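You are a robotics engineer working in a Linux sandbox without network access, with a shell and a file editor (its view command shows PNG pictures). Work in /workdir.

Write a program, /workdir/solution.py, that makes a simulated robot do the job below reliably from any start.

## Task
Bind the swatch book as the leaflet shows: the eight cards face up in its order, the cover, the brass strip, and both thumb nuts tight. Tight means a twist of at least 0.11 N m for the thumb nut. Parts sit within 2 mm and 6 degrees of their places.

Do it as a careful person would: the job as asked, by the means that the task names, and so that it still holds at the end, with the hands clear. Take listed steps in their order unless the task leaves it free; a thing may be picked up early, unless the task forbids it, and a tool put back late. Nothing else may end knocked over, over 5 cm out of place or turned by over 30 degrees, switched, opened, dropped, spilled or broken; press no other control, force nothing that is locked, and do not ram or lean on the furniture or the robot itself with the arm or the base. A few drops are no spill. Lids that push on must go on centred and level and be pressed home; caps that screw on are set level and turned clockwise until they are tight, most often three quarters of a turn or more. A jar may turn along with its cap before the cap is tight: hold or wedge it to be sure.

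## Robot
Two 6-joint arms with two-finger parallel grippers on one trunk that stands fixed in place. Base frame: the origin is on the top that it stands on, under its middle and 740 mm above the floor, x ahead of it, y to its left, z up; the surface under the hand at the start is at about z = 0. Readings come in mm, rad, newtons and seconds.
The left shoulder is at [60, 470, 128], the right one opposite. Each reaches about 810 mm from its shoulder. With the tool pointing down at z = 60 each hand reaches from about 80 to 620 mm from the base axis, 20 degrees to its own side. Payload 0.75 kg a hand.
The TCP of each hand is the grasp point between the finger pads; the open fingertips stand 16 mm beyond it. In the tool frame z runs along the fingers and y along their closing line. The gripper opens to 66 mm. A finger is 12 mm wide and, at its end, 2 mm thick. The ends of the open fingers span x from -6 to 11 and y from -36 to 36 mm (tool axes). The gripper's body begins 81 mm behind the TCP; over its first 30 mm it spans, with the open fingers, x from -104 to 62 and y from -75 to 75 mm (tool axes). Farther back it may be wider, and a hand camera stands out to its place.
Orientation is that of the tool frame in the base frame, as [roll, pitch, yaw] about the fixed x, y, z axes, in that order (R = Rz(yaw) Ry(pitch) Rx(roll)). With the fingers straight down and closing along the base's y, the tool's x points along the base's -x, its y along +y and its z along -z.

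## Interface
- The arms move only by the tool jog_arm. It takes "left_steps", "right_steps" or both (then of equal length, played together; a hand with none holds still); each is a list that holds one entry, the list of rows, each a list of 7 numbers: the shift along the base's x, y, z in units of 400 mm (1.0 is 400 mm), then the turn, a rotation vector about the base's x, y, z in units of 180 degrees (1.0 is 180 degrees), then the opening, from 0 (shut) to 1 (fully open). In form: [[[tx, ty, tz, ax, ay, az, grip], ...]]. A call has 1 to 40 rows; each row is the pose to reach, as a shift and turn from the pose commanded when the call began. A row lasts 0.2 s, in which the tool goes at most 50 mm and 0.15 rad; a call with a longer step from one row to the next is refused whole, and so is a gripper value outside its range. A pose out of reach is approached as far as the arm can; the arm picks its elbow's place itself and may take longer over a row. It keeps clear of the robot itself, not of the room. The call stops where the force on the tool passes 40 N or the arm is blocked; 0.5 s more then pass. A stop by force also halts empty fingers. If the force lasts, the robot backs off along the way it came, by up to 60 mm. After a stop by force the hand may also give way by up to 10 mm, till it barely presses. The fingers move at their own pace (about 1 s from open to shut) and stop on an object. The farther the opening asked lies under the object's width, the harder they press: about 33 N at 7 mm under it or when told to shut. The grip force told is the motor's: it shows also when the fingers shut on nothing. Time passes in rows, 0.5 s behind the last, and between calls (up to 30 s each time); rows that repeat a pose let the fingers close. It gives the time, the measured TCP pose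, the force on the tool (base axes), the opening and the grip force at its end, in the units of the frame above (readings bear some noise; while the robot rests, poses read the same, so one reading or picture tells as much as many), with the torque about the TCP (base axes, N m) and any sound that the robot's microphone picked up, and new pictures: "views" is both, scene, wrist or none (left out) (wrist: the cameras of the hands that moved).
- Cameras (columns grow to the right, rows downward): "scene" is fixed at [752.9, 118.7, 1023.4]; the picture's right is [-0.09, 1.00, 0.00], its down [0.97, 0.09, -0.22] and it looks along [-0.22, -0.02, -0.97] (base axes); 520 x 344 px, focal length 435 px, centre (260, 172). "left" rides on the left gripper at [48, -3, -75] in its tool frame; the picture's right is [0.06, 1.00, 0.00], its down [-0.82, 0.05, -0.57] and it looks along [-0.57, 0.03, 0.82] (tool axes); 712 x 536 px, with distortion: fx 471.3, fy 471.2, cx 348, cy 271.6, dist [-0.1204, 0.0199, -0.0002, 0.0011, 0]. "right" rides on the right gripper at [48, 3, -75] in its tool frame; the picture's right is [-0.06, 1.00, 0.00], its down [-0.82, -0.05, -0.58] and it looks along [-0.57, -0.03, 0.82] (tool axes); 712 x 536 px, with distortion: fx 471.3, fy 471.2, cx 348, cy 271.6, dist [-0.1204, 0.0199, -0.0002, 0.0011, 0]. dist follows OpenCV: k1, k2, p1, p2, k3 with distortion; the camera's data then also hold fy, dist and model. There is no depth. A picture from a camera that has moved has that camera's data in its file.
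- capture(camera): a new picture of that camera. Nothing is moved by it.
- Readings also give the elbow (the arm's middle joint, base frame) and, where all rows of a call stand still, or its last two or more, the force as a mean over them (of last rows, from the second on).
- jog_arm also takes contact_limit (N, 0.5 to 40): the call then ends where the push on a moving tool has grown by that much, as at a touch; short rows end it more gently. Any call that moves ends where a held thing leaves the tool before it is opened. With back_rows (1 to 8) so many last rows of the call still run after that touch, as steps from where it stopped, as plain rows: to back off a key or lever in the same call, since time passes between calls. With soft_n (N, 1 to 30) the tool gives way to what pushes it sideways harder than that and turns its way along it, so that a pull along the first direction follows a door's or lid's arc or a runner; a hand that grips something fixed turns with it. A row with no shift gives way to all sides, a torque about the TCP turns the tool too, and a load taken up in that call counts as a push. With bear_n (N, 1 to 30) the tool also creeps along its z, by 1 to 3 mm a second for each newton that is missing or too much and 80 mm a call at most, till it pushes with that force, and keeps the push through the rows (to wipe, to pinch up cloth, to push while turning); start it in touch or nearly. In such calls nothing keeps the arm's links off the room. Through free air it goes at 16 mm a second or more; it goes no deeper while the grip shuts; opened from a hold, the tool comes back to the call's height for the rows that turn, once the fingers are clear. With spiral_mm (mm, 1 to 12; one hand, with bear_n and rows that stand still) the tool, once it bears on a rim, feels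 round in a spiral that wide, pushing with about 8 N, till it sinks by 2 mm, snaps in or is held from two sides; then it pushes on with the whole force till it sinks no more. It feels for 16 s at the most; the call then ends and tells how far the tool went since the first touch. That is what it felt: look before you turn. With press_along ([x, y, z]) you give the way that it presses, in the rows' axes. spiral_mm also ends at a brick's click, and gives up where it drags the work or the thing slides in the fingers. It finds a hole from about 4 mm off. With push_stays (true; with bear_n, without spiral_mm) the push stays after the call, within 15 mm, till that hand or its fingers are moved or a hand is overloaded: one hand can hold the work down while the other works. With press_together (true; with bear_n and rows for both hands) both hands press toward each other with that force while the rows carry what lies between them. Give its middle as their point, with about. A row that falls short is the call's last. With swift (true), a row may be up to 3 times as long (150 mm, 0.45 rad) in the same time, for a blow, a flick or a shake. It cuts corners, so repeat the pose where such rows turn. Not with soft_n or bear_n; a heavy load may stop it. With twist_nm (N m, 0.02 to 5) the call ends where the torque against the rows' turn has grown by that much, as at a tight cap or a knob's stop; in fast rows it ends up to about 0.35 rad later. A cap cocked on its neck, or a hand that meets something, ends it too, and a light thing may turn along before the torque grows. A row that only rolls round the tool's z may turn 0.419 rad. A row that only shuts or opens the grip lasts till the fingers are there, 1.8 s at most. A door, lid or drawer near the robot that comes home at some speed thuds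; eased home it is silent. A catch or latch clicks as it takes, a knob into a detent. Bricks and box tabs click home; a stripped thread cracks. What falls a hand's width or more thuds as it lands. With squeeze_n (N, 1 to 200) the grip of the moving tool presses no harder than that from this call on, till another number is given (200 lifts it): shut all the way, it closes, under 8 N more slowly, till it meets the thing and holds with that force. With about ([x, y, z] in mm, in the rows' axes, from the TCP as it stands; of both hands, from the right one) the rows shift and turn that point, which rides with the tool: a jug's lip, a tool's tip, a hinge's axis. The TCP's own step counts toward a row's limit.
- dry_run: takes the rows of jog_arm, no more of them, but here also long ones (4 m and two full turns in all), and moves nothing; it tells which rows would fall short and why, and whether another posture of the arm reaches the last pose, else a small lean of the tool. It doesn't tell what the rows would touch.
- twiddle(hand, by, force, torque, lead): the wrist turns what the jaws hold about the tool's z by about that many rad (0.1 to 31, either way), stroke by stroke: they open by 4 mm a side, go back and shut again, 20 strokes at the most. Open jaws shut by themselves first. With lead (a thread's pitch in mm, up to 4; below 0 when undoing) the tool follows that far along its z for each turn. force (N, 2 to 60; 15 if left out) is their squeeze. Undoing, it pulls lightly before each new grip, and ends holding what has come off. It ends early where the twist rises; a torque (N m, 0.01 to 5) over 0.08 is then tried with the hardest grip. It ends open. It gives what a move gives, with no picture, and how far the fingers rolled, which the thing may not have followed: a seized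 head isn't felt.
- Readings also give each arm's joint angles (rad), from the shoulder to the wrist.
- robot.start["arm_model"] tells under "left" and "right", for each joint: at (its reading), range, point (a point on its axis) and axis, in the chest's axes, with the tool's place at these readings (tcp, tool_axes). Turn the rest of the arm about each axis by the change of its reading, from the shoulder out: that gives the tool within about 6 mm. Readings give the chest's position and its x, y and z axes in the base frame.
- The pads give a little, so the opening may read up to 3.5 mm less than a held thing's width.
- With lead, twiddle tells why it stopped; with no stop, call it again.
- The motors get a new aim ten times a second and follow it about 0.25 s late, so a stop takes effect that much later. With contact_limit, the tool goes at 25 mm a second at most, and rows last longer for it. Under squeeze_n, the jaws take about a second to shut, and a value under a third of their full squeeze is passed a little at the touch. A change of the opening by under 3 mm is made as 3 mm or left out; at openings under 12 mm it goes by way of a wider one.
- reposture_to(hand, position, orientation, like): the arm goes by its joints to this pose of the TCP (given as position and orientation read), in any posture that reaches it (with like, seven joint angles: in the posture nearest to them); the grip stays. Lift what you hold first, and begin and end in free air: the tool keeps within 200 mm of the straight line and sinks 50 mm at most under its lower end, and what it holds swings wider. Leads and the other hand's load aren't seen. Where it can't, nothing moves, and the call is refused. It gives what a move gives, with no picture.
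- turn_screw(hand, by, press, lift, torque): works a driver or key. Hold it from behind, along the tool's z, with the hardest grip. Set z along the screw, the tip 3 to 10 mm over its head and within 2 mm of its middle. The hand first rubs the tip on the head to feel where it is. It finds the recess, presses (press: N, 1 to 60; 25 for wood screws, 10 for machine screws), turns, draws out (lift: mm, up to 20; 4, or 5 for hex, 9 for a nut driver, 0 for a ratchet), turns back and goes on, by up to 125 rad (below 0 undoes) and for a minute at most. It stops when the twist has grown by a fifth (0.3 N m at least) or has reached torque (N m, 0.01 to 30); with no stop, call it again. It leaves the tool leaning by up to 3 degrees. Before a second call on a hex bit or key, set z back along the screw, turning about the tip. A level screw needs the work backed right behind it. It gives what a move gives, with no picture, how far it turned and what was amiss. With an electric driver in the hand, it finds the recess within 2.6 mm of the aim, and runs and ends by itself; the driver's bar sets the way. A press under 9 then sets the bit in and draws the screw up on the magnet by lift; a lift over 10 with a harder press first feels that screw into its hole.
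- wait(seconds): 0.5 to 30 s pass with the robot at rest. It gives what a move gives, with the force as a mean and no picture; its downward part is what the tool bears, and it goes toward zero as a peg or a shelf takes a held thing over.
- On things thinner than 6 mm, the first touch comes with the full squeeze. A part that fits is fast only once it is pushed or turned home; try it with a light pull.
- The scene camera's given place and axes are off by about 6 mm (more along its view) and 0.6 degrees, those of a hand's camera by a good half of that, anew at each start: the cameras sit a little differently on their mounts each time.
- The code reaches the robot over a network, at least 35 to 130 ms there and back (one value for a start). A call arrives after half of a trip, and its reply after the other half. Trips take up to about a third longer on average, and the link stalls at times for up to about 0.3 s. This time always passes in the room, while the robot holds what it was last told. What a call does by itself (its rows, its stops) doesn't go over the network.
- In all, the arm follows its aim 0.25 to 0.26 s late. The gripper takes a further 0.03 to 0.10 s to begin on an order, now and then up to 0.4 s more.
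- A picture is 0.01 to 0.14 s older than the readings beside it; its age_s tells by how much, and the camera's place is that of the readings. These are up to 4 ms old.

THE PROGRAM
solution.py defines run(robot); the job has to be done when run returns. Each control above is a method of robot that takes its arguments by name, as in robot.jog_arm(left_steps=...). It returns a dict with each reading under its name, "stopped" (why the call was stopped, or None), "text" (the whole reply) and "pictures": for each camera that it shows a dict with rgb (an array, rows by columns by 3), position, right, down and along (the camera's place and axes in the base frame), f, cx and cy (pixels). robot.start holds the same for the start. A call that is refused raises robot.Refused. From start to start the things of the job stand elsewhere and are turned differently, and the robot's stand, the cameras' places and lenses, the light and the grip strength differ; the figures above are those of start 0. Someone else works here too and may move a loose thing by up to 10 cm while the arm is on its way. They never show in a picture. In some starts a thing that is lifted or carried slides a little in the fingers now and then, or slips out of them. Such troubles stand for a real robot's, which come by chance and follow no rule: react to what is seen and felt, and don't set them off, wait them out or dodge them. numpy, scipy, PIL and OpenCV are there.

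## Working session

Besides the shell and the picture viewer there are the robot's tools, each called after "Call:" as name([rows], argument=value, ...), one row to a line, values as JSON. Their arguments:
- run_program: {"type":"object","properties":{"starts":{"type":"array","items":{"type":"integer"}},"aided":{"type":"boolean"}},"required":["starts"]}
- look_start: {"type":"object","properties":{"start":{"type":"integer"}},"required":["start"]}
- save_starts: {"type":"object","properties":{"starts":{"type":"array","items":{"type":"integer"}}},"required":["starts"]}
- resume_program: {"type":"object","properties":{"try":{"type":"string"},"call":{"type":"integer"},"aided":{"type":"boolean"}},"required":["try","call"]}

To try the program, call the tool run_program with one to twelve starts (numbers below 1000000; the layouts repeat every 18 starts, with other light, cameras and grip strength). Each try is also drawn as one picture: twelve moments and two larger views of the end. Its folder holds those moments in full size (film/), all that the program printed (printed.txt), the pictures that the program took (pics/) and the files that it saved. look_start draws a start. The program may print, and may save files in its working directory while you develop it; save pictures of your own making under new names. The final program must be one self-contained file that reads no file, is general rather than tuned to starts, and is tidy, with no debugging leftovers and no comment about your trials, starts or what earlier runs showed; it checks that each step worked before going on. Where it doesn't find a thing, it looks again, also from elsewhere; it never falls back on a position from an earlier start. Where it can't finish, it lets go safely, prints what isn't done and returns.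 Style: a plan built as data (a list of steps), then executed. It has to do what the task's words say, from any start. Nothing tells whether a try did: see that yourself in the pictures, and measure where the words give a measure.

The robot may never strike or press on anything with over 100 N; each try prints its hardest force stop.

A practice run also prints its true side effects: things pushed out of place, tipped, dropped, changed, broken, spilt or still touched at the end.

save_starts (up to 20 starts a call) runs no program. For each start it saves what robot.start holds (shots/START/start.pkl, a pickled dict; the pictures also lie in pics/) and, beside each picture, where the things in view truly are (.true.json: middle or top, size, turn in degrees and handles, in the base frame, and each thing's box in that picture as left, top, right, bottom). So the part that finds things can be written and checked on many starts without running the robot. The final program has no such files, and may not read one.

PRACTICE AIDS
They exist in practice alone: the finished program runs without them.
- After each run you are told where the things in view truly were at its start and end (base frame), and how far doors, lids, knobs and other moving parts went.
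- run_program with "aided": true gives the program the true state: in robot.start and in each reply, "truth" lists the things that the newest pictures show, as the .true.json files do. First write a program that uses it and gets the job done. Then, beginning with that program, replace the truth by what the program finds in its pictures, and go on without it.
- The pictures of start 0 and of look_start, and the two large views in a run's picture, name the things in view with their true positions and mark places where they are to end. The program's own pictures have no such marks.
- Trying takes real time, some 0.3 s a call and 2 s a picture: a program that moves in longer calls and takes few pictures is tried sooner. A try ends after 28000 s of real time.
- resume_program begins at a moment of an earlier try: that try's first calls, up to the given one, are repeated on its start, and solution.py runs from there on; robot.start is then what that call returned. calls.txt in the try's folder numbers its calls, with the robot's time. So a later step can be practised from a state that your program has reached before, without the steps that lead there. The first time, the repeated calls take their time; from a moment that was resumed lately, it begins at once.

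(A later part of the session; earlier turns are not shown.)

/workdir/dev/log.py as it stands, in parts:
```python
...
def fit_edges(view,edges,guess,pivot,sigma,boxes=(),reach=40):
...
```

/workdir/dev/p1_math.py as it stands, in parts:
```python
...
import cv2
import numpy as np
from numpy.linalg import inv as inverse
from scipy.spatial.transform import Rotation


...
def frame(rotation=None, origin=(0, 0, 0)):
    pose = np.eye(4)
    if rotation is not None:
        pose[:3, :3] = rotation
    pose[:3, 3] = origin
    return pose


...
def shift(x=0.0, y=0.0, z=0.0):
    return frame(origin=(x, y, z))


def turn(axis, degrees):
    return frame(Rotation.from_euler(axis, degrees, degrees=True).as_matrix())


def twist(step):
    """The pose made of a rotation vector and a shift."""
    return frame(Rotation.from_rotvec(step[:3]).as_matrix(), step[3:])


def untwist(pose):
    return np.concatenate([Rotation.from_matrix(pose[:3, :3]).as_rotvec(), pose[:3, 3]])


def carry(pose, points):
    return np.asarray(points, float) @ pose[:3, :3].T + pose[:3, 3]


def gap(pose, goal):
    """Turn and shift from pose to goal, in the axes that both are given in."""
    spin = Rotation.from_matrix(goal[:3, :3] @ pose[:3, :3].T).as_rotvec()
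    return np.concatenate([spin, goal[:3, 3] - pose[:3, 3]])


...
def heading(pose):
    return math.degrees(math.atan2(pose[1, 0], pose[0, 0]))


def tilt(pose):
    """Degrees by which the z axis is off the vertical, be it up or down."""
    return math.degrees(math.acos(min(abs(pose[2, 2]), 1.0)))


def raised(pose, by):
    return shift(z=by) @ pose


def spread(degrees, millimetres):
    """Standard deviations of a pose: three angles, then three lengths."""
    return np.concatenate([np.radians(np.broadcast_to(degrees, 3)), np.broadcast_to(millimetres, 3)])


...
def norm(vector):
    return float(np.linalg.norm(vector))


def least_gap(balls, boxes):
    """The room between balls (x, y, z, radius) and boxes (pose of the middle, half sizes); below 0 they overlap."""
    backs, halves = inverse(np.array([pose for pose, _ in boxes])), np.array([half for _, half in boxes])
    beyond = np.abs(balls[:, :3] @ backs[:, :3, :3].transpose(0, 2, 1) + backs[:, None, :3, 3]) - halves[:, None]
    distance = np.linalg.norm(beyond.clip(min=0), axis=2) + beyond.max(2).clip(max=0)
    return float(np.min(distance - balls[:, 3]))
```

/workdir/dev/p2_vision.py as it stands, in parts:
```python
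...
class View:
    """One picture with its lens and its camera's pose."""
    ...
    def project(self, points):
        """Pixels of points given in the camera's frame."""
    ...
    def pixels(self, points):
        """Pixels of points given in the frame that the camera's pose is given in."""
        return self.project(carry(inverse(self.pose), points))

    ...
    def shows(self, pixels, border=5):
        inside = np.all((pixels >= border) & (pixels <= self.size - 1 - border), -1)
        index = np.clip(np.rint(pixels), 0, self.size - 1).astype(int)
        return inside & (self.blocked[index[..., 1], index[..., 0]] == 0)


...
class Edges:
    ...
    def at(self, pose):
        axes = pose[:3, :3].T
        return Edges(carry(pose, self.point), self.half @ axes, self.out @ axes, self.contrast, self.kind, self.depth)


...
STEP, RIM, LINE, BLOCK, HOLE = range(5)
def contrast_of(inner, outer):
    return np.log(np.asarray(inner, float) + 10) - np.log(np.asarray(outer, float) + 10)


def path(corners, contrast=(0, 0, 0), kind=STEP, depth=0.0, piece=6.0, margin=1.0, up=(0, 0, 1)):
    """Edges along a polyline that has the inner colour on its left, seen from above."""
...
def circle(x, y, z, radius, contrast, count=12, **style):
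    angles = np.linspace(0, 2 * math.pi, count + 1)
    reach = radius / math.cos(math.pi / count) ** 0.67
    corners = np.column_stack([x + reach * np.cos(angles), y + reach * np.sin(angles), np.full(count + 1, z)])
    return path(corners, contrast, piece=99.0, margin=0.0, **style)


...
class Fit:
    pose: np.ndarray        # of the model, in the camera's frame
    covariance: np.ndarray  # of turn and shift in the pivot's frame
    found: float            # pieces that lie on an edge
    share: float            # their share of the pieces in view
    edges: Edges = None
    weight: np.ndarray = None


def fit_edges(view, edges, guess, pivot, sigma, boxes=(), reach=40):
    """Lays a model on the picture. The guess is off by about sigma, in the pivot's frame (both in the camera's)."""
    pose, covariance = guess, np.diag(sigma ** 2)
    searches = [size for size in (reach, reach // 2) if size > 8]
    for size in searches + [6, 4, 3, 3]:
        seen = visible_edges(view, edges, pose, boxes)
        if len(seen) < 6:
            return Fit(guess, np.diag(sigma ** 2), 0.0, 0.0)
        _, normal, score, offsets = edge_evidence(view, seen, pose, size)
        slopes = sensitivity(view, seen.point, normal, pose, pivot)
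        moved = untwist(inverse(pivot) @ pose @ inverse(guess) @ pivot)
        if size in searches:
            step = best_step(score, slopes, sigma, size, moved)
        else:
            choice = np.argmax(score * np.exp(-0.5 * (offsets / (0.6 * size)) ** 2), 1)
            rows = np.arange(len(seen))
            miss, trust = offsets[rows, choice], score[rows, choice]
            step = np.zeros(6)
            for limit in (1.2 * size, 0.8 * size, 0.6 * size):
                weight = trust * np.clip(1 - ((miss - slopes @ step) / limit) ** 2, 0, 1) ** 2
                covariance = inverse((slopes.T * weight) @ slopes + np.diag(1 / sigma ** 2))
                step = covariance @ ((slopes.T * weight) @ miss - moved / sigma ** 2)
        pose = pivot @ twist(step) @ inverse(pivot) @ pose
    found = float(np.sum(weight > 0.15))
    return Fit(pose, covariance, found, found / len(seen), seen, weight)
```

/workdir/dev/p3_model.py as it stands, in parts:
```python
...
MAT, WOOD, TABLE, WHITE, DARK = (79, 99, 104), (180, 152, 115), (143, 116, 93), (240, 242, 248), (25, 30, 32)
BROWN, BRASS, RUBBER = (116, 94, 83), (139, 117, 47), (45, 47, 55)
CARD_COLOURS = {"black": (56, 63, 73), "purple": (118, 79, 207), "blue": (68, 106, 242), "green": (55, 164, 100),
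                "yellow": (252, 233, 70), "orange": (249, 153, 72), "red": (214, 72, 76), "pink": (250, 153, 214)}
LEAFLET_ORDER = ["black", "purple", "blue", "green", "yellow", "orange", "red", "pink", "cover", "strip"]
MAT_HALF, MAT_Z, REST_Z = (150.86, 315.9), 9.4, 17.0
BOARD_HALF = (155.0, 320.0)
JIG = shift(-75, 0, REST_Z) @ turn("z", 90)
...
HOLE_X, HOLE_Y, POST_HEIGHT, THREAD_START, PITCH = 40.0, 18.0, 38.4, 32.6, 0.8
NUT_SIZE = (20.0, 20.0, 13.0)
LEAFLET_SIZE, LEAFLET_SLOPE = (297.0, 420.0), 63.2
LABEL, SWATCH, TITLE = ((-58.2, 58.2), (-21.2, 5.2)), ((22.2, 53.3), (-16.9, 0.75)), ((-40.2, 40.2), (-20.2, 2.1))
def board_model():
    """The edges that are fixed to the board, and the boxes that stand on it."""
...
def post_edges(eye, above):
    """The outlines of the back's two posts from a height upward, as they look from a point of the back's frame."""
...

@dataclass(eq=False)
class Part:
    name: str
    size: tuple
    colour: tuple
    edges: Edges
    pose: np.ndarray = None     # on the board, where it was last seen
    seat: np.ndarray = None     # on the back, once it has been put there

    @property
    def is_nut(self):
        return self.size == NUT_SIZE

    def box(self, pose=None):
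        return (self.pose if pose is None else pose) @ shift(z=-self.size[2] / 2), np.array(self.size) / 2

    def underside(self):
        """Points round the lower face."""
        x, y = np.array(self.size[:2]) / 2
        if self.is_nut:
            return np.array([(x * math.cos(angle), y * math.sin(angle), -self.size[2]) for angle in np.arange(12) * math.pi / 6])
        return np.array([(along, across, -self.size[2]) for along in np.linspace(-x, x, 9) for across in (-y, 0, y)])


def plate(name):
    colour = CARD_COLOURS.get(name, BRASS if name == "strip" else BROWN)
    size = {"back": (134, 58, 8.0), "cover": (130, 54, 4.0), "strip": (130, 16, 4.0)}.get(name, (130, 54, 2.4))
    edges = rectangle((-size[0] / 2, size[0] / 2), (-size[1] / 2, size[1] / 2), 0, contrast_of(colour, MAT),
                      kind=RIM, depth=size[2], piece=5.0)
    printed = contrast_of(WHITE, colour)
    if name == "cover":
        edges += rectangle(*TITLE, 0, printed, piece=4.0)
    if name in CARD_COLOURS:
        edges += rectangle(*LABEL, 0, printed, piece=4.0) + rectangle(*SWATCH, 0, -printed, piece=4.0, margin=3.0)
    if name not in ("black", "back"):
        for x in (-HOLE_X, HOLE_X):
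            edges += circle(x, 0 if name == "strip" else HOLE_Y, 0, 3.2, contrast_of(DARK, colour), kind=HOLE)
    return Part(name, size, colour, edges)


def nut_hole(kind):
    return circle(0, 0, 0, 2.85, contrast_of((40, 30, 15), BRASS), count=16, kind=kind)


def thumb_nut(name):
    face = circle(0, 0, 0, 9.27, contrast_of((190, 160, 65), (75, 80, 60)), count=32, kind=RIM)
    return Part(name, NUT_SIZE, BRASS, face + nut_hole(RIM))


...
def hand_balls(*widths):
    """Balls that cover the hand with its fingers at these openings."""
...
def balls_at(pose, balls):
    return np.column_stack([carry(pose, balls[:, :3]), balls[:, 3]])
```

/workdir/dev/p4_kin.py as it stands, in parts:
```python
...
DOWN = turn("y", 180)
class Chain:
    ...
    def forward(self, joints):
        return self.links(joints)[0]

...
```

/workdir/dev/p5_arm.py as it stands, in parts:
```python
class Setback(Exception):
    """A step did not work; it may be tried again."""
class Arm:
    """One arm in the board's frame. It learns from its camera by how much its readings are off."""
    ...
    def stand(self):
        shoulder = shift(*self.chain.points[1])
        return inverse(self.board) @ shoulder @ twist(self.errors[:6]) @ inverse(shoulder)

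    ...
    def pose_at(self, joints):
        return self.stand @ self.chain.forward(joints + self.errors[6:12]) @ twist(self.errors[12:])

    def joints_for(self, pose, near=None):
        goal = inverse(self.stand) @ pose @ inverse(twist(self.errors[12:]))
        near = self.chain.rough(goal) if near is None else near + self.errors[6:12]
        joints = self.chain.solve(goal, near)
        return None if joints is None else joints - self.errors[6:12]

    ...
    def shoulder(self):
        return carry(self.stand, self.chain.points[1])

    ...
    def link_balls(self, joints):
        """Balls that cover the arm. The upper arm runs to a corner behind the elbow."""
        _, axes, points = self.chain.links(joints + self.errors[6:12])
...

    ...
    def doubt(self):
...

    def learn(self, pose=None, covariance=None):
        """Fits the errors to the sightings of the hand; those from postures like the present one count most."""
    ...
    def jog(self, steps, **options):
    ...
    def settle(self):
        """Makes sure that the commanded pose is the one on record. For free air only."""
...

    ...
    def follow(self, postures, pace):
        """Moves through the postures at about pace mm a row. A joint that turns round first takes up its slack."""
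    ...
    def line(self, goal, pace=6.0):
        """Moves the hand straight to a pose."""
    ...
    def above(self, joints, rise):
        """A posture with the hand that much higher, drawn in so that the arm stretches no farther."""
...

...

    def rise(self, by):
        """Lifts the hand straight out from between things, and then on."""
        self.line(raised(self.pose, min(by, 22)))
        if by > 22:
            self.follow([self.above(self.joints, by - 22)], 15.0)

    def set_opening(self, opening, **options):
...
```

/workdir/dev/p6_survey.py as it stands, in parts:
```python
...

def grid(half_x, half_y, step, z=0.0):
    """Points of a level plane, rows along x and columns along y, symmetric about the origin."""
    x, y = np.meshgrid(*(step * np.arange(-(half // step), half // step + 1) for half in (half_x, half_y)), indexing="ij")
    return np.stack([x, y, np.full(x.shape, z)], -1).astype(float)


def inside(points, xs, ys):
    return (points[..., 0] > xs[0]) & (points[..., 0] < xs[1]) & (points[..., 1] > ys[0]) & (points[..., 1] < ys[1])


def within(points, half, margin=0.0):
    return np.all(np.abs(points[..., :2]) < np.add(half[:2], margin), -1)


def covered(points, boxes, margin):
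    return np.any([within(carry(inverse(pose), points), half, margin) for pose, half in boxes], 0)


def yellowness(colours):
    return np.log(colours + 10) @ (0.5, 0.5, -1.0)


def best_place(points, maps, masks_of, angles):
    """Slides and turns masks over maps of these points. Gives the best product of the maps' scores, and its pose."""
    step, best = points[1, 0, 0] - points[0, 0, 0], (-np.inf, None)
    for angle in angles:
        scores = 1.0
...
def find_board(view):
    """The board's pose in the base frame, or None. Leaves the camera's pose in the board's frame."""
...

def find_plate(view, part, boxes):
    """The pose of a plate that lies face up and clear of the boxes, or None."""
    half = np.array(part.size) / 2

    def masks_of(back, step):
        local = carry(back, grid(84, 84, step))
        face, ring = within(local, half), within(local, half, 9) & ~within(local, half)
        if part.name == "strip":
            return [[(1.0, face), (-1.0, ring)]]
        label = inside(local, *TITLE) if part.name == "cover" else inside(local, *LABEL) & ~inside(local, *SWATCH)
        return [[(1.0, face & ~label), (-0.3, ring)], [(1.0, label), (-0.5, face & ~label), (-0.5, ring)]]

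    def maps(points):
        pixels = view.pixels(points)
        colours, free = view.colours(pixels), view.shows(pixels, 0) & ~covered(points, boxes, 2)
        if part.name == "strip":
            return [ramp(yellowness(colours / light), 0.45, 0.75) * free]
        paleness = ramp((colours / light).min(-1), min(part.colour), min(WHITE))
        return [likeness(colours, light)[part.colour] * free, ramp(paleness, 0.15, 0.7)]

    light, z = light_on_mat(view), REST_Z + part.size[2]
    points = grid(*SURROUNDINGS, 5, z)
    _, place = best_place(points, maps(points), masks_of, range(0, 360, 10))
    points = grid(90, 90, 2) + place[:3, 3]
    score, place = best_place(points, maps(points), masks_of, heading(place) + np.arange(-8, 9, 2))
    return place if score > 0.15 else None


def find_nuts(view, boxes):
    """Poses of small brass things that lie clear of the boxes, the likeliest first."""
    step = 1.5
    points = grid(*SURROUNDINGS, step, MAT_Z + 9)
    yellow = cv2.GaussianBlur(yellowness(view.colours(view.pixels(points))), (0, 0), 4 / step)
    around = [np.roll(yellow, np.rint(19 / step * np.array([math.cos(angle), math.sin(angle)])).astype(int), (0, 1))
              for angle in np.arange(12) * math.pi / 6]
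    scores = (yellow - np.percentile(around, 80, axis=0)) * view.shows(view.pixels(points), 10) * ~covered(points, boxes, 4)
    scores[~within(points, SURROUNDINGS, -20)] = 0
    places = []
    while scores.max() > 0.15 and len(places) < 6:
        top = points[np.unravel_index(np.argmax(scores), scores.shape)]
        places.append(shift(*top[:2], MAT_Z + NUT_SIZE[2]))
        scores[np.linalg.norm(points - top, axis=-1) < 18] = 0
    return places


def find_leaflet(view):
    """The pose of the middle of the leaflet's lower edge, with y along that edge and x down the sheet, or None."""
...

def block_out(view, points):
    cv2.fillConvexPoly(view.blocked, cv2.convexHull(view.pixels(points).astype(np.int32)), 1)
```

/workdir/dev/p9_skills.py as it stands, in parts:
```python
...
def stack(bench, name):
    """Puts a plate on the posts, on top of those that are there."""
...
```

```bash
cd /workdir/dev; mkdir -p bak030; cp p*_*.py log.py bak030/; python3 - <<'E'
import re
def sub(f,a,b,n=1):
    s=open(f).read(); assert s.count(a)>=1,(f,a); open(f,'w').write(s.replace(a,b) if n==0 else s.replace(a,b,n))

# ---- math
sub('p1_math.py','import numpy as np\nfrom numpy.linalg import inv as inverse\n','import numpy as np\nfrom numpy.linalg import inv as inverse\nfrom scipy.optimize import linprog\n')
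sub('p1_math.py','''def raised(pose, by):''','''def toppled(pose):
    """Degrees by which the z axis is off straight up."""
    return tilt(pose) if pose[2, 2] > 0 else 180 - tilt(pose)


def alike(pose, other, degrees, millimetres):
    apart = gap(pose, other)
    return norm(apart[:3]) < math.radians(degrees) and norm(apart[3:]) < millimetres


def raised(pose, by):''')
sub('p1_math.py','''def least_gap(balls, boxes):''','''def grid(half_x, half_y, step, z=0.0):
    """Points of a level plane, rows along x and columns along y, symmetric about the origin."""
    x, y = np.meshgrid(*(step * np.arange(-(half // step), half // step + 1) for half in (half_x, half_y)), indexing="ij")
    return np.stack([x, y, np.full(x.shape, z)], -1).astype(float)


def within(points, half, margin=0.0):
    return np.all(np.abs(points[..., :2]) < np.add(half[:2], margin), -1)


def covered(points, boxes, margin):
    return np.any([within(carry(inverse(pose), points), half, margin) for pose, half in boxes], 0)


def heights(points, boxes):
    """How high the tops of the boxes reach at the places of these points."""
    tops = np.zeros(len(points))
    for pose, half in boxes:
        top = pose @ shift(z=half[2])
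        z = top[2, 3] - (points[:, :2] - top[:2, 3]) @ top[:2, 2] / max(top[2, 2], 0.3)
        over = within(carry(inverse(top), np.column_stack([points[:, :2], z])), half)
        tops = np.where(over, np.maximum(tops, z), tops)
    return tops


def least_gap(balls, boxes):''')

# ---- vision
sub('p2_vision.py','''    edges: Edges = None
    weight: np.ndarray = None
''','''    merit: float = -math.inf    # for comparing fits: clear edges count for it, missing ones against it
    edges: Edges = None
    weight: np.ndarray = None

    @property
    def good(self):
        return self.share > 0.65 and self.found >= 14
''')
sub('p2_vision.py','found / len(seen), seen, weight)','found / len(seen), weight.sum() - 0.3 * len(seen), seen, weight)')

# ---- model
sub('p3_model.py','NUT_SIZE = (20.0, 20.0, 13.0)\n','''NUT_SIZE, NUT_MIDDLE = (20.0, 20.0, 13.0), shift(z=-4.5)
NUT_DRUMS = [(9.85, 0.0, -9.0), (6.0, -9.0, -13.0)]     # head and collar: radius, top, bottom
''')
s=open('p3_model.py').read()
a=s.index('@dataclass(eq=False)\nclass Part'); b=s.index('def plate(name)')
s=s[:a]+'''@dataclass(eq=False)
class Part:
    name: str
    size: tuple
    colour: tuple
    edges: Edges
    pose: np.ndarray = None     # on the board, where it was last seen
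    seat: np.ndarray = None     # on the back, once it has been put there
    misses: int = 0             # grips that did not get it, since it was last moved
    tight: bool = False

    @property
    def is_nut(self):
        return self.size == NUT_SIZE

    def box(self, pose=None):
        pose = self.pose if pose is None else pose
        if self.is_nut and toppled(pose) > 10:
            return shift(*(pose @ NUT_MIDDLE)[:3, 3]), np.full(3, 10.0)
        return pose @ shift(z=-self.size[2] / 2), np.array(self.size) / 2

    def underside(self, step=15.0):
        """The points on which it may come to rest."""
        if self.is_nut:
            return np.array([(radius * math.cos(angle), radius * math.sin(angle), z) for radius, *ends in NUT_DRUMS
                             for z in ends for angle in np.arange(12) * math.pi / 6])
        sides = [np.linspace(1.5 - size / 2, size / 2 - 1.5, 1 + math.ceil(size / step)) for size in self.size[:2]]
        return np.array(list(itertools.product(*sides, [-self.size[2]])))

    def resting(self, place, boxes):
        """The pose in which it lies lowest on the boxes, face up, at about this place."""
        level = shift(*place[:2, 3])
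        if self.is_nut:
            return raised(level, heights(place[None, :3, 3], boxes)[0] + self.size[2])
        level, points = level @ turn("z", heading(place)), self.underside(4.0)
        plane = linprog((0, 0, 1), -np.column_stack([points[:, :2], np.ones(len(points))]),
                        -heights(carry(level, points), boxes), bounds=[(-1, 1), (-1, 1), (None, None)]).x
        pitch, roll = np.degrees(np.arctan(plane[:2]))
        return raised(level, plane[2]) @ turn("x", roll) @ turn("y", -pitch) @ shift(z=self.size[2])

    def tipped(self, ground, toward, by):
        """The pose of a nut that rests on a point of the ground, tipped toward a heading by so many degrees."""
        way = turn("z", toward) @ turn("y", by) @ inverse(NUT_MIDDLE)
        return shift(*ground) @ raised(way, -carry(way, self.underside())[:, 2].min())


'''+s[b:]
a=s.index('def thumb_nut(name)'); b=s.index('# ----',a)
s=s[:a]+'''def nut_rim(z, radius, count=32):
    return circle(0, 0, z, radius, contrast_of(SHINY_BRASS, DULL), count=count, kind=RIM)


def thumb_nut(name):
    return Part(name, NUT_SIZE, BRASS, nut_rim(0, 9.27) + nut_hole(RIM))


def nut_outline(eye):
    """All edges of a nut that are seen from a point of its own frame."""
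    sight = eye / norm(eye)
    edges = nut_rim(0, 9.27) + nut_rim(-9, 9.4) + nut_rim(-13, 5.7, 20)
    if abs(sight[2]) > 0.25:
        edges += nut_hole(STEP).at(shift(z=-NUT_SIZE[2] * (sight[2] < 0)))
    if abs(sight[2]) < 0.9:
        for side, (radius, *ends) in itertools.product((-1, 1), NUT_DRUMS):
            out = np.cross(sight, (0, 0, side)) / norm(sight[:2])
            edges += path([out * radius + (0, 0, z) for z in ends], contrast_of(SHINY_BRASS, DULL), kind=RIM, piece=2.0,
                          up=np.cross(out, (0, 0, -1)))
    rays = edges.point[:, None] + np.arange(0.5, 20, 0.5)[:, None] * sight
    radii, z = np.linalg.norm(rays[..., :2], axis=-1), rays[..., 2]
    return edges[~np.any([(radii < radius - 0.3) & (z < top) & (z > bottom) for radius, top, bottom in NUT_DRUMS], (0, 2))]


'''+s[b:]
s=s.replace('BROWN, BRASS, RUBBER = (116, 94, 83), (139, 117, 47), (45, 47, 55)\n','BROWN, BRASS, SHINY_BRASS = (116, 94, 83), (139, 117, 47), (190, 160, 65)\nRUBBER, DULL = (45, 47, 55), (75, 80, 60)\n')
open('p3_model.py','w').write(s)

# ---- arm
sub('p5_arm.py','''    def rise(self, by):
        """Lifts the hand straight out from between things, and then on."""
        self.line(raised(self.pose, min(by, 22)))
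        if by > 22:
            self.follow([self.above(self.joints, by - 22)], 15.0)
''','''    def rise(self, by, straight=22.0):
        """Lifts the hand straight out from between things, and then on."""
        top = raised(self.pose, min(by, straight))
        if self.joints_for(top, self.joints) is not None:
            self.line(top)
            by -= straight
        if by > 0:
            self.follow([self.above(self.joints, by)], 15.0)

    def wipe(self, by):
        """Moves the hand sideways while it bears down lightly."""
        step, count = np.r_[0, 0, 0, self.stand[:3, :3].T @ by], math.ceil(norm(by) / 2.5)
        self.jog([step * max(row, 0) / count for row in range(-4, count + 1)], bear_n=2, press_along=[0, 0, -1])
        self.aim, self.lag = self.chain.forward(self.joints), np.zeros(6)

    def holds(self, part):
        return -4 < self.width - part.size[1] < 2
''')

# ---- survey
s=open('p6_survey.py').read()
a=s.index('def grid('); b=s.index('def inside(')
s=s[:a]+s[b:]
a=s.index('def within('); b=s.index('def yellowness(')
s=s[:a]+s[b:]
s=s.replace('''def find_plate(view, part, boxes):
    """The pose of a plate that lies face up and clear of the boxes, or None."""''','''def find_plate(view, part):
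    """The pose of a plate that lies face up, supposing it as high as on its rests, or None."""''')
s=s.replace('view.shows(pixels, 0) & ~covered(points, boxes, 2)','view.shows(pixels, 0)')
s=s.replace('''def find_nuts(view, boxes):
    """Poses of small brass things that lie clear of the boxes, the likeliest first."""''','''def find_nuts(view):
    """Places of small brass things, supposing them on the mat, the likeliest first."""''')
s=s.replace(' * view.shows(view.pixels(points), 10) * ~covered(points, boxes, 4)',' * view.shows(view.pixels(points), 10)')
s=s.replace('places.append(shift(*top[:2], MAT_Z + NUT_SIZE[2]))','places.append(shift(*top))')
a=s.index('def block_out(')
s=s[:a]+'''def block_out(view, box, margin):
    """Marks the part of the picture that a box takes up."""
    pose, half = box
    corners = carry(inverse(view.pose) @ pose, np.array(list(itertools.product((-1, 1), repeat=3))) * np.add(half, (margin, margin, 0)))
    if corners[:, 2].min() > 20:
        cv2.fillConvexPoly(view.blocked, cv2.convexHull(view.project(corners).astype(np.int32)), 1)
'''
open('p6_survey.py','w').write(s)
E
cat > p7_bench.py <<'E'


# ---------------------------------------------------------------------------
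# The bench: what is known of the work place, and moving about in it
# ---------------------------------------------------------------------------

LOOKOUTS = [(-70, 200, 200), (-30, 150, 130), (0, 230, 170), (-60, 120, 220), (-60, 20, 190), (30, 90, 150), (-110, 300, 190)]


class Bench:
    def __init__(self, robot):
        self.robot = robot
        self.edges, self.fixtures = board_model()
        self.back, self.plates = plate("back"), {name: plate(name) for name in LEAFLET_ORDER}
        self.nuts = [thumb_nut("first thumb nut"), thumb_nut("second thumb nut")]
        self.parts = [self.back, *self.plates.values(), *self.nuts]
        self.back.pose, self.leaflet = JIG, []
        self.arms = [Arm(robot, hand) for hand in ("left", "right")]
        self.place_board(View(robot.start["pictures"]["scene"]))

    @property
    def stack_height(self):
        return sum(part.size[2] for part in self.plates.values() if part.seat is not None)

    @property
    def posts(self):
        return [(self.back.pose @ shift(x, HOLE_Y, POST_HEIGHT / 2), (2.5, 2.5, POST_HEIGHT / 2)) for x in (-HOLE_X, HOLE_X)]

    def lying(self, but=None):
        away = [but] + [arm.held for arm in self.arms]
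        return [part for part in self.parts if part.pose is not None and part not in away]

    def ground(self, but=None):
        """The boxes on which a part may lie flat."""
        table, board = (shift(z=-50), (1000, 1000, 50)), (shift(z=MAT_Z / 2), (*BOARD_HALF, MAT_Z / 2))
        return [table, board] + self.fixtures + [part.box() for part in self.lying(but)]

    def obstacles(self, but=None):
        return self.ground(but) + self.posts + self.leaflet

    def screens(self, arm, but=None):
        """The boxes that may hide things from a hand's camera."""
        held = [arm.held.box(arm.pose @ arm.grip)] if arm.held not in (None, but) else []
        return self.fixtures + held + [part.box() for part in self.lying(but)]

    # Finding

    def place_board(self, view):
        """Takes the places of the board and the leaflet from a scene picture. Tells whether it shows the board."""
        board = find_board(view)
        if board is not None:
            foot = find_leaflet(view)
            if foot is not None:
                self.leaflet = [(foot @ shift(-LEAFLET_SIZE[0] / 2, 0, -2), (*np.divide(LEAFLET_SIZE, 2), 6))]
            for arm in self.arms:
                arm.place_board(board)
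        return board is not None

    def lay(self, view, part, place):
        """Notes a part as lying where the camera's line of sight through a place meets what is there."""
        eye, boxes = view.pose[:3, 3], self.ground(part) + self.posts
        for _ in range(2):
            pose = part.resting(place, boxes)
            place = shift(*(eye - place[:3, 3]) * (pose[2, 3] - 4 * part.is_nut - place[2, 3]) / (eye[2] - place[2, 3])) @ place
        part.pose = part.resting(place, boxes)

    def spot(self, view, wanted):
        """Looks for loose parts anywhere in a picture. Only the part whose turn it is may have fallen on the book."""
        loose = [part for part in self.parts[1:] if part.seat is None]
        for box in self.leaflet + [part.box() for part in self.lying() if part.seat is not None and part.colour == BRASS]:
            block_out(view, box, 4)
        for part in (part for part in loose if not part.is_nut):
            place = find_plate(view, part) if part in wanted else None
            if place is not None:
                self.lay(view, part, place)
            if part.pose is not None:
                block_out(view, part.box(), 3)
            block_out(view, (raised(self.back.pose, POST_HEIGHT / 2), np.divide(self.back.size, 2) + (0, 0, 15)), 3)
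        places = find_nuts(view)
        for nut in sorted((part for part in loose if part.is_nut), key=lambda nut: nut.pose is None):
            near = [index for index, place in enumerate(places) if nut.pose is not None and norm((place - nut.pose)[:2, 3]) < 15]
            if near:
                places.pop(near[0])
            elif places and nut in wanted:
                self.lay(view, nut, places.pop(0))

    def survey(self):
        """Finds all loose parts with the scene camera."""
        for arm in self.arms:
            self.park(arm)
        view = View(self.robot.capture(camera="scene")["pictures"]["scene"])
        if not self.place_board(view):
            raise Setback("the scene camera does not show the board")
        self.spot(view, self.parts)

    def lookout(self, arm, x, y, z):
        side = np.sign(arm.shoulder[1])
        self.travel(arm, shift(x, side * y, z) @ turn("z", -side * 30) @ DOWN)
        return self.look(arm)

    def get_bearings(self, arm):
        """Lets a hand's camera see the board from high up, and then from lower down."""
        for place in LOOKOUTS:
            self.lookout(arm, *place)
            if len(arm.sightings) >= 3:
                return
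        raise Setback(f"the {arm.hand} camera does not make out the board")

    def clues(self, part):
        """Pauses whenever it has a place for a part: where it was, then by the scene camera, then by those of the hands."""
        if part.pose is not None:
            yield
        part.pose = None
        self.survey()
        for arm, place in [(None, None), *itertools.product(self.arms, LOOKOUTS[2:])]:
            if arm:
                self.spot(self.lookout(arm, *place), [part])
            if part.pose is not None:
                yield
            part.pose = None

    # Looking closely

    def register(self, arm, view, edges, least, reach, slack=0.0):
        """Learns from these edges in a hand's picture where that hand truly is. Tells whether they were there."""
        tool = inverse(arm.mount)
        fit = fit_edges(view, edges, inverse(view.pose), tool, np.hypot(1.3 * arm.doubt(), least), self.screens(arm), reach)
        if fit.share < 0.4 or fit.found < 10:
            return False
        arm.learn(inverse(fit.pose) @ tool, fit.covariance + np.diag(spread(0.3 * slack, slack) ** 2))
        view.pose = arm.pose @ arm.mount
        return True

    def look(self, arm):
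        """A picture of a hand's camera, placed by the board in it; if need be by the loose parts first."""
        arm.learn()
        view = arm.view()
        if max(arm.doubt()[:3]) > 0.025 or not self.register(arm, view, self.edges, spread(0.4, 1.2), 24):
            landmarks = sum((part.edges.at(part.pose) for part in self.lying()), self.edges)
            if self.register(arm, view, landmarks, spread(1.5, 5), 80, slack=2.0):
                self.register(arm, view, self.edges, spread(0.2, 0.6), 12)
        return view

    def match(self, arm, view, part, guess, sigma, reach, edges=None):
        """Fits a part to the picture near a guess. The fit's pose is on the board."""
        boxes = [(inverse(guess) @ pose, half) for pose, half in self.screens(arm, part)]
        seen = inverse(view.pose) @ guess
        fit = fit_edges(view, part.edges if edges is None else edges, seen, seen, sigma, boxes, reach)
        fit.pose = twist(untwist(view.pose @ fit.pose))
        return fit

    def ways_to_lie(self, part):
        """Guesses at a lying part's pose, each with its spread; first the pose on record."""
        if part.is_nut:
            middle = (part.pose @ NUT_MIDDLE)[:3, 3]
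            ground = (*middle[:2], heights(middle[None], self.ground(part))[0])
            yield part.pose, spread(0.5, (4, 4, 0.15)) if toppled(part.pose) < 6 else spread((4, 4, 0.1), 2)
            yield part.tipped(ground, 0, 0), spread(0.5, (6, 6, 3))
            for by, count in ((21, 6), (43, 10), (90, 12), (180, 1)):
                for toward in np.arange(count) * 360 / count:
                    yield part.tipped(ground, toward, by), spread((8, 8, 0.1), 4.5)
        else:
            yield part.pose, spread((1.5, 1.5, 2.5), (4, 4, 1.5))
            starts = part.pose, part.resting(part.pose, self.ground(part))
            for (roll, pitch, rise), start in itertools.product(
                    ((0, 0, 0), (20, 0, 5), (-20, 0, 5), (0, 14, 10), (0, -14, 10), (0, 0, 18), (38, 0, 12), (-38, 0, 12)), starts):
                yield raised(start, rise) @ turn("x", roll) @ turn("y", pitch), spread((8, 6, 6), (7, 7, 7))

    def locate(self, arm, part):
        """Looks where a lying part is exactly. Tells whether it is about where it was seen."""
        view, fits = self.look(arm), []
        for guess, sigma in self.ways_to_lie(part):
            for reach in (80 if fits else 50, 8):
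                edges = nut_outline((inverse(guess) @ view.pose)[:3, 3]) if part.is_nut else None
                fit = self.match(arm, view, part, guess, sigma, reach, edges)
                guess = fit.pose
                if not fits:
                    break
            fit.merit += 3 * (len(fits) < 2)
            fits.append(fit)
            if fit.good and fit.share > 0.88 and (len(fits) == 1 or not part.is_nut):
                break
        best = max(fits, key=lambda fit: fit.merit)
        if best.good and part.is_nut:
            tipping = Rotation.align_vectors([best.pose[:3, 2]], [part.pose[:3, 2]])[0].as_matrix()
            part.pose = frame(tipping @ part.pose[:3, :3], best.pose[:3, 3])
        elif best.good:
            part.pose = best.pose
        return best.good

    def check_grip(self, arm):
        """Looks how the part sits in the fingers, unless its face is turned away."""
        view, part = self.look(arm), arm.held
        if toppled(inverse(arm.grip) @ arm.mount @ DOWN) > 60 and part.is_nut:
            return
        near = spread(1, (2, 2, 0.3)) if part.is_nut else spread((3, 5, 2), 2)
        for sigma, reach in ((near, 40), (spread((4, 15, 3), (8, 2, 5)), 100)):
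            fit = self.match(arm, view, part, arm.pose @ arm.grip, sigma, reach)
            if fit.good:
                arm.grip = inverse(arm.pose) @ fit.pose
                return
        raise Setback(f"the {part.name} is not in the fingers as it should be")

    def sight_nut(self, arm, nut):
        """Looks where a nut on its post is at the height on record; on brass only its hole shows well. Gives the eye."""
        view = self.look(arm)
        seen = inverse(view.pose) @ nut.pose
        fit = fit_edges(view, nut_hole(STEP), seen, seen, spread(0.05, (2.5, 2.5, 0.05)), reach=36)
        if fit.found < 7:
            raise Setback(f"the {nut.name} is not on its post")
        nut.pose = frame(self.back.pose[:3, :3], (view.pose @ fit.pose)[:3, 3])
        return view.pose[:3, 3]

    def locate_posts(self, view, above):
        """The back has some play in its jig."""
        seen = inverse(view.pose) @ self.back.pose
        edges = post_edges(inverse(seen)[:3, 3], above)
        fit = fit_edges(view, edges, seen, seen, spread((0.01, 0.01, 0.4), (0.6, 0.6, 0.01)), reach=12)
        if fit.share > 0.5:
            self.back.pose = twist(untwist(view.pose @ fit.pose))

    # Moving

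    def room(self, arm, joints, balls, obstacles):
        return least_gap(np.vstack([balls_at(arm.pose_at(joints), balls), arm.link_balls(joints)]), obstacles)

    def travel(self, arm, goal):
        """Takes a hand to a pose, by a way that is high enough to clear everything."""
        for other in self.arms:
            if other is not arm:
                self.park(other)
        self.swing(arm, arm.reach(goal))

    def swing(self, arm, end):
        balls, obstacles = hand_balls(arm.width), self.obstacles()
        if arm.held:
            balls = np.vstack([balls, np.pad(carry(arm.grip, arm.held.underside()), ((0, 0), (0, 1)), constant_values=4)])
        wanted = min(14.0, *(self.room(arm, joints, balls, obstacles) - 1 for joints in (arm.joints, end)))
        best = (-np.inf, None)
        for first, last in sorted(itertools.product((0, 30, 60, 110), repeat=2), key=sum):
            way = [arm.joints, arm.above(arm.joints, first), arm.above(end, last), end]
            room = min(self.room(arm, joints, balls, obstacles) for start, stop in zip(way, way[1:])
                       for joints in np.linspace(start, stop, 2 + int(norm(stop - start) / 0.06)))
            best = max(best, (room, way), key=lambda entry: entry[0])
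            if room > wanted:
                break
        arm.follow(best[1][1:], 34.0)

    def lift(self, arm):
        """Lifts the held part straight up, and off the posts if it is on them or beside them."""
        pose, top = arm.pose @ arm.grip, self.back.pose[2, 3] + POST_HEIGHT
        near = covered(np.array([post[:3, 3] for post, _ in self.posts]), [arm.held.box(pose)], 12).any()
        rise = max(22.0, near * (top + 8 - carry(pose, arm.held.underside())[:, 2].min()))
        arm.rise(rise, rise)

    def park(self, arm):
        """Puts a hand straight ahead of its shoulder, out of the other's way and out of the scene camera's sight of the board."""
        pose = shift(*arm.shoulder + (330, 0, 50)) @ DOWN
        if norm((arm.pose - pose)[:3, 3]) > 50:
            self.swing(arm, arm.reach(pose))
            arm.settle()
E
```

```text
(no output)
```

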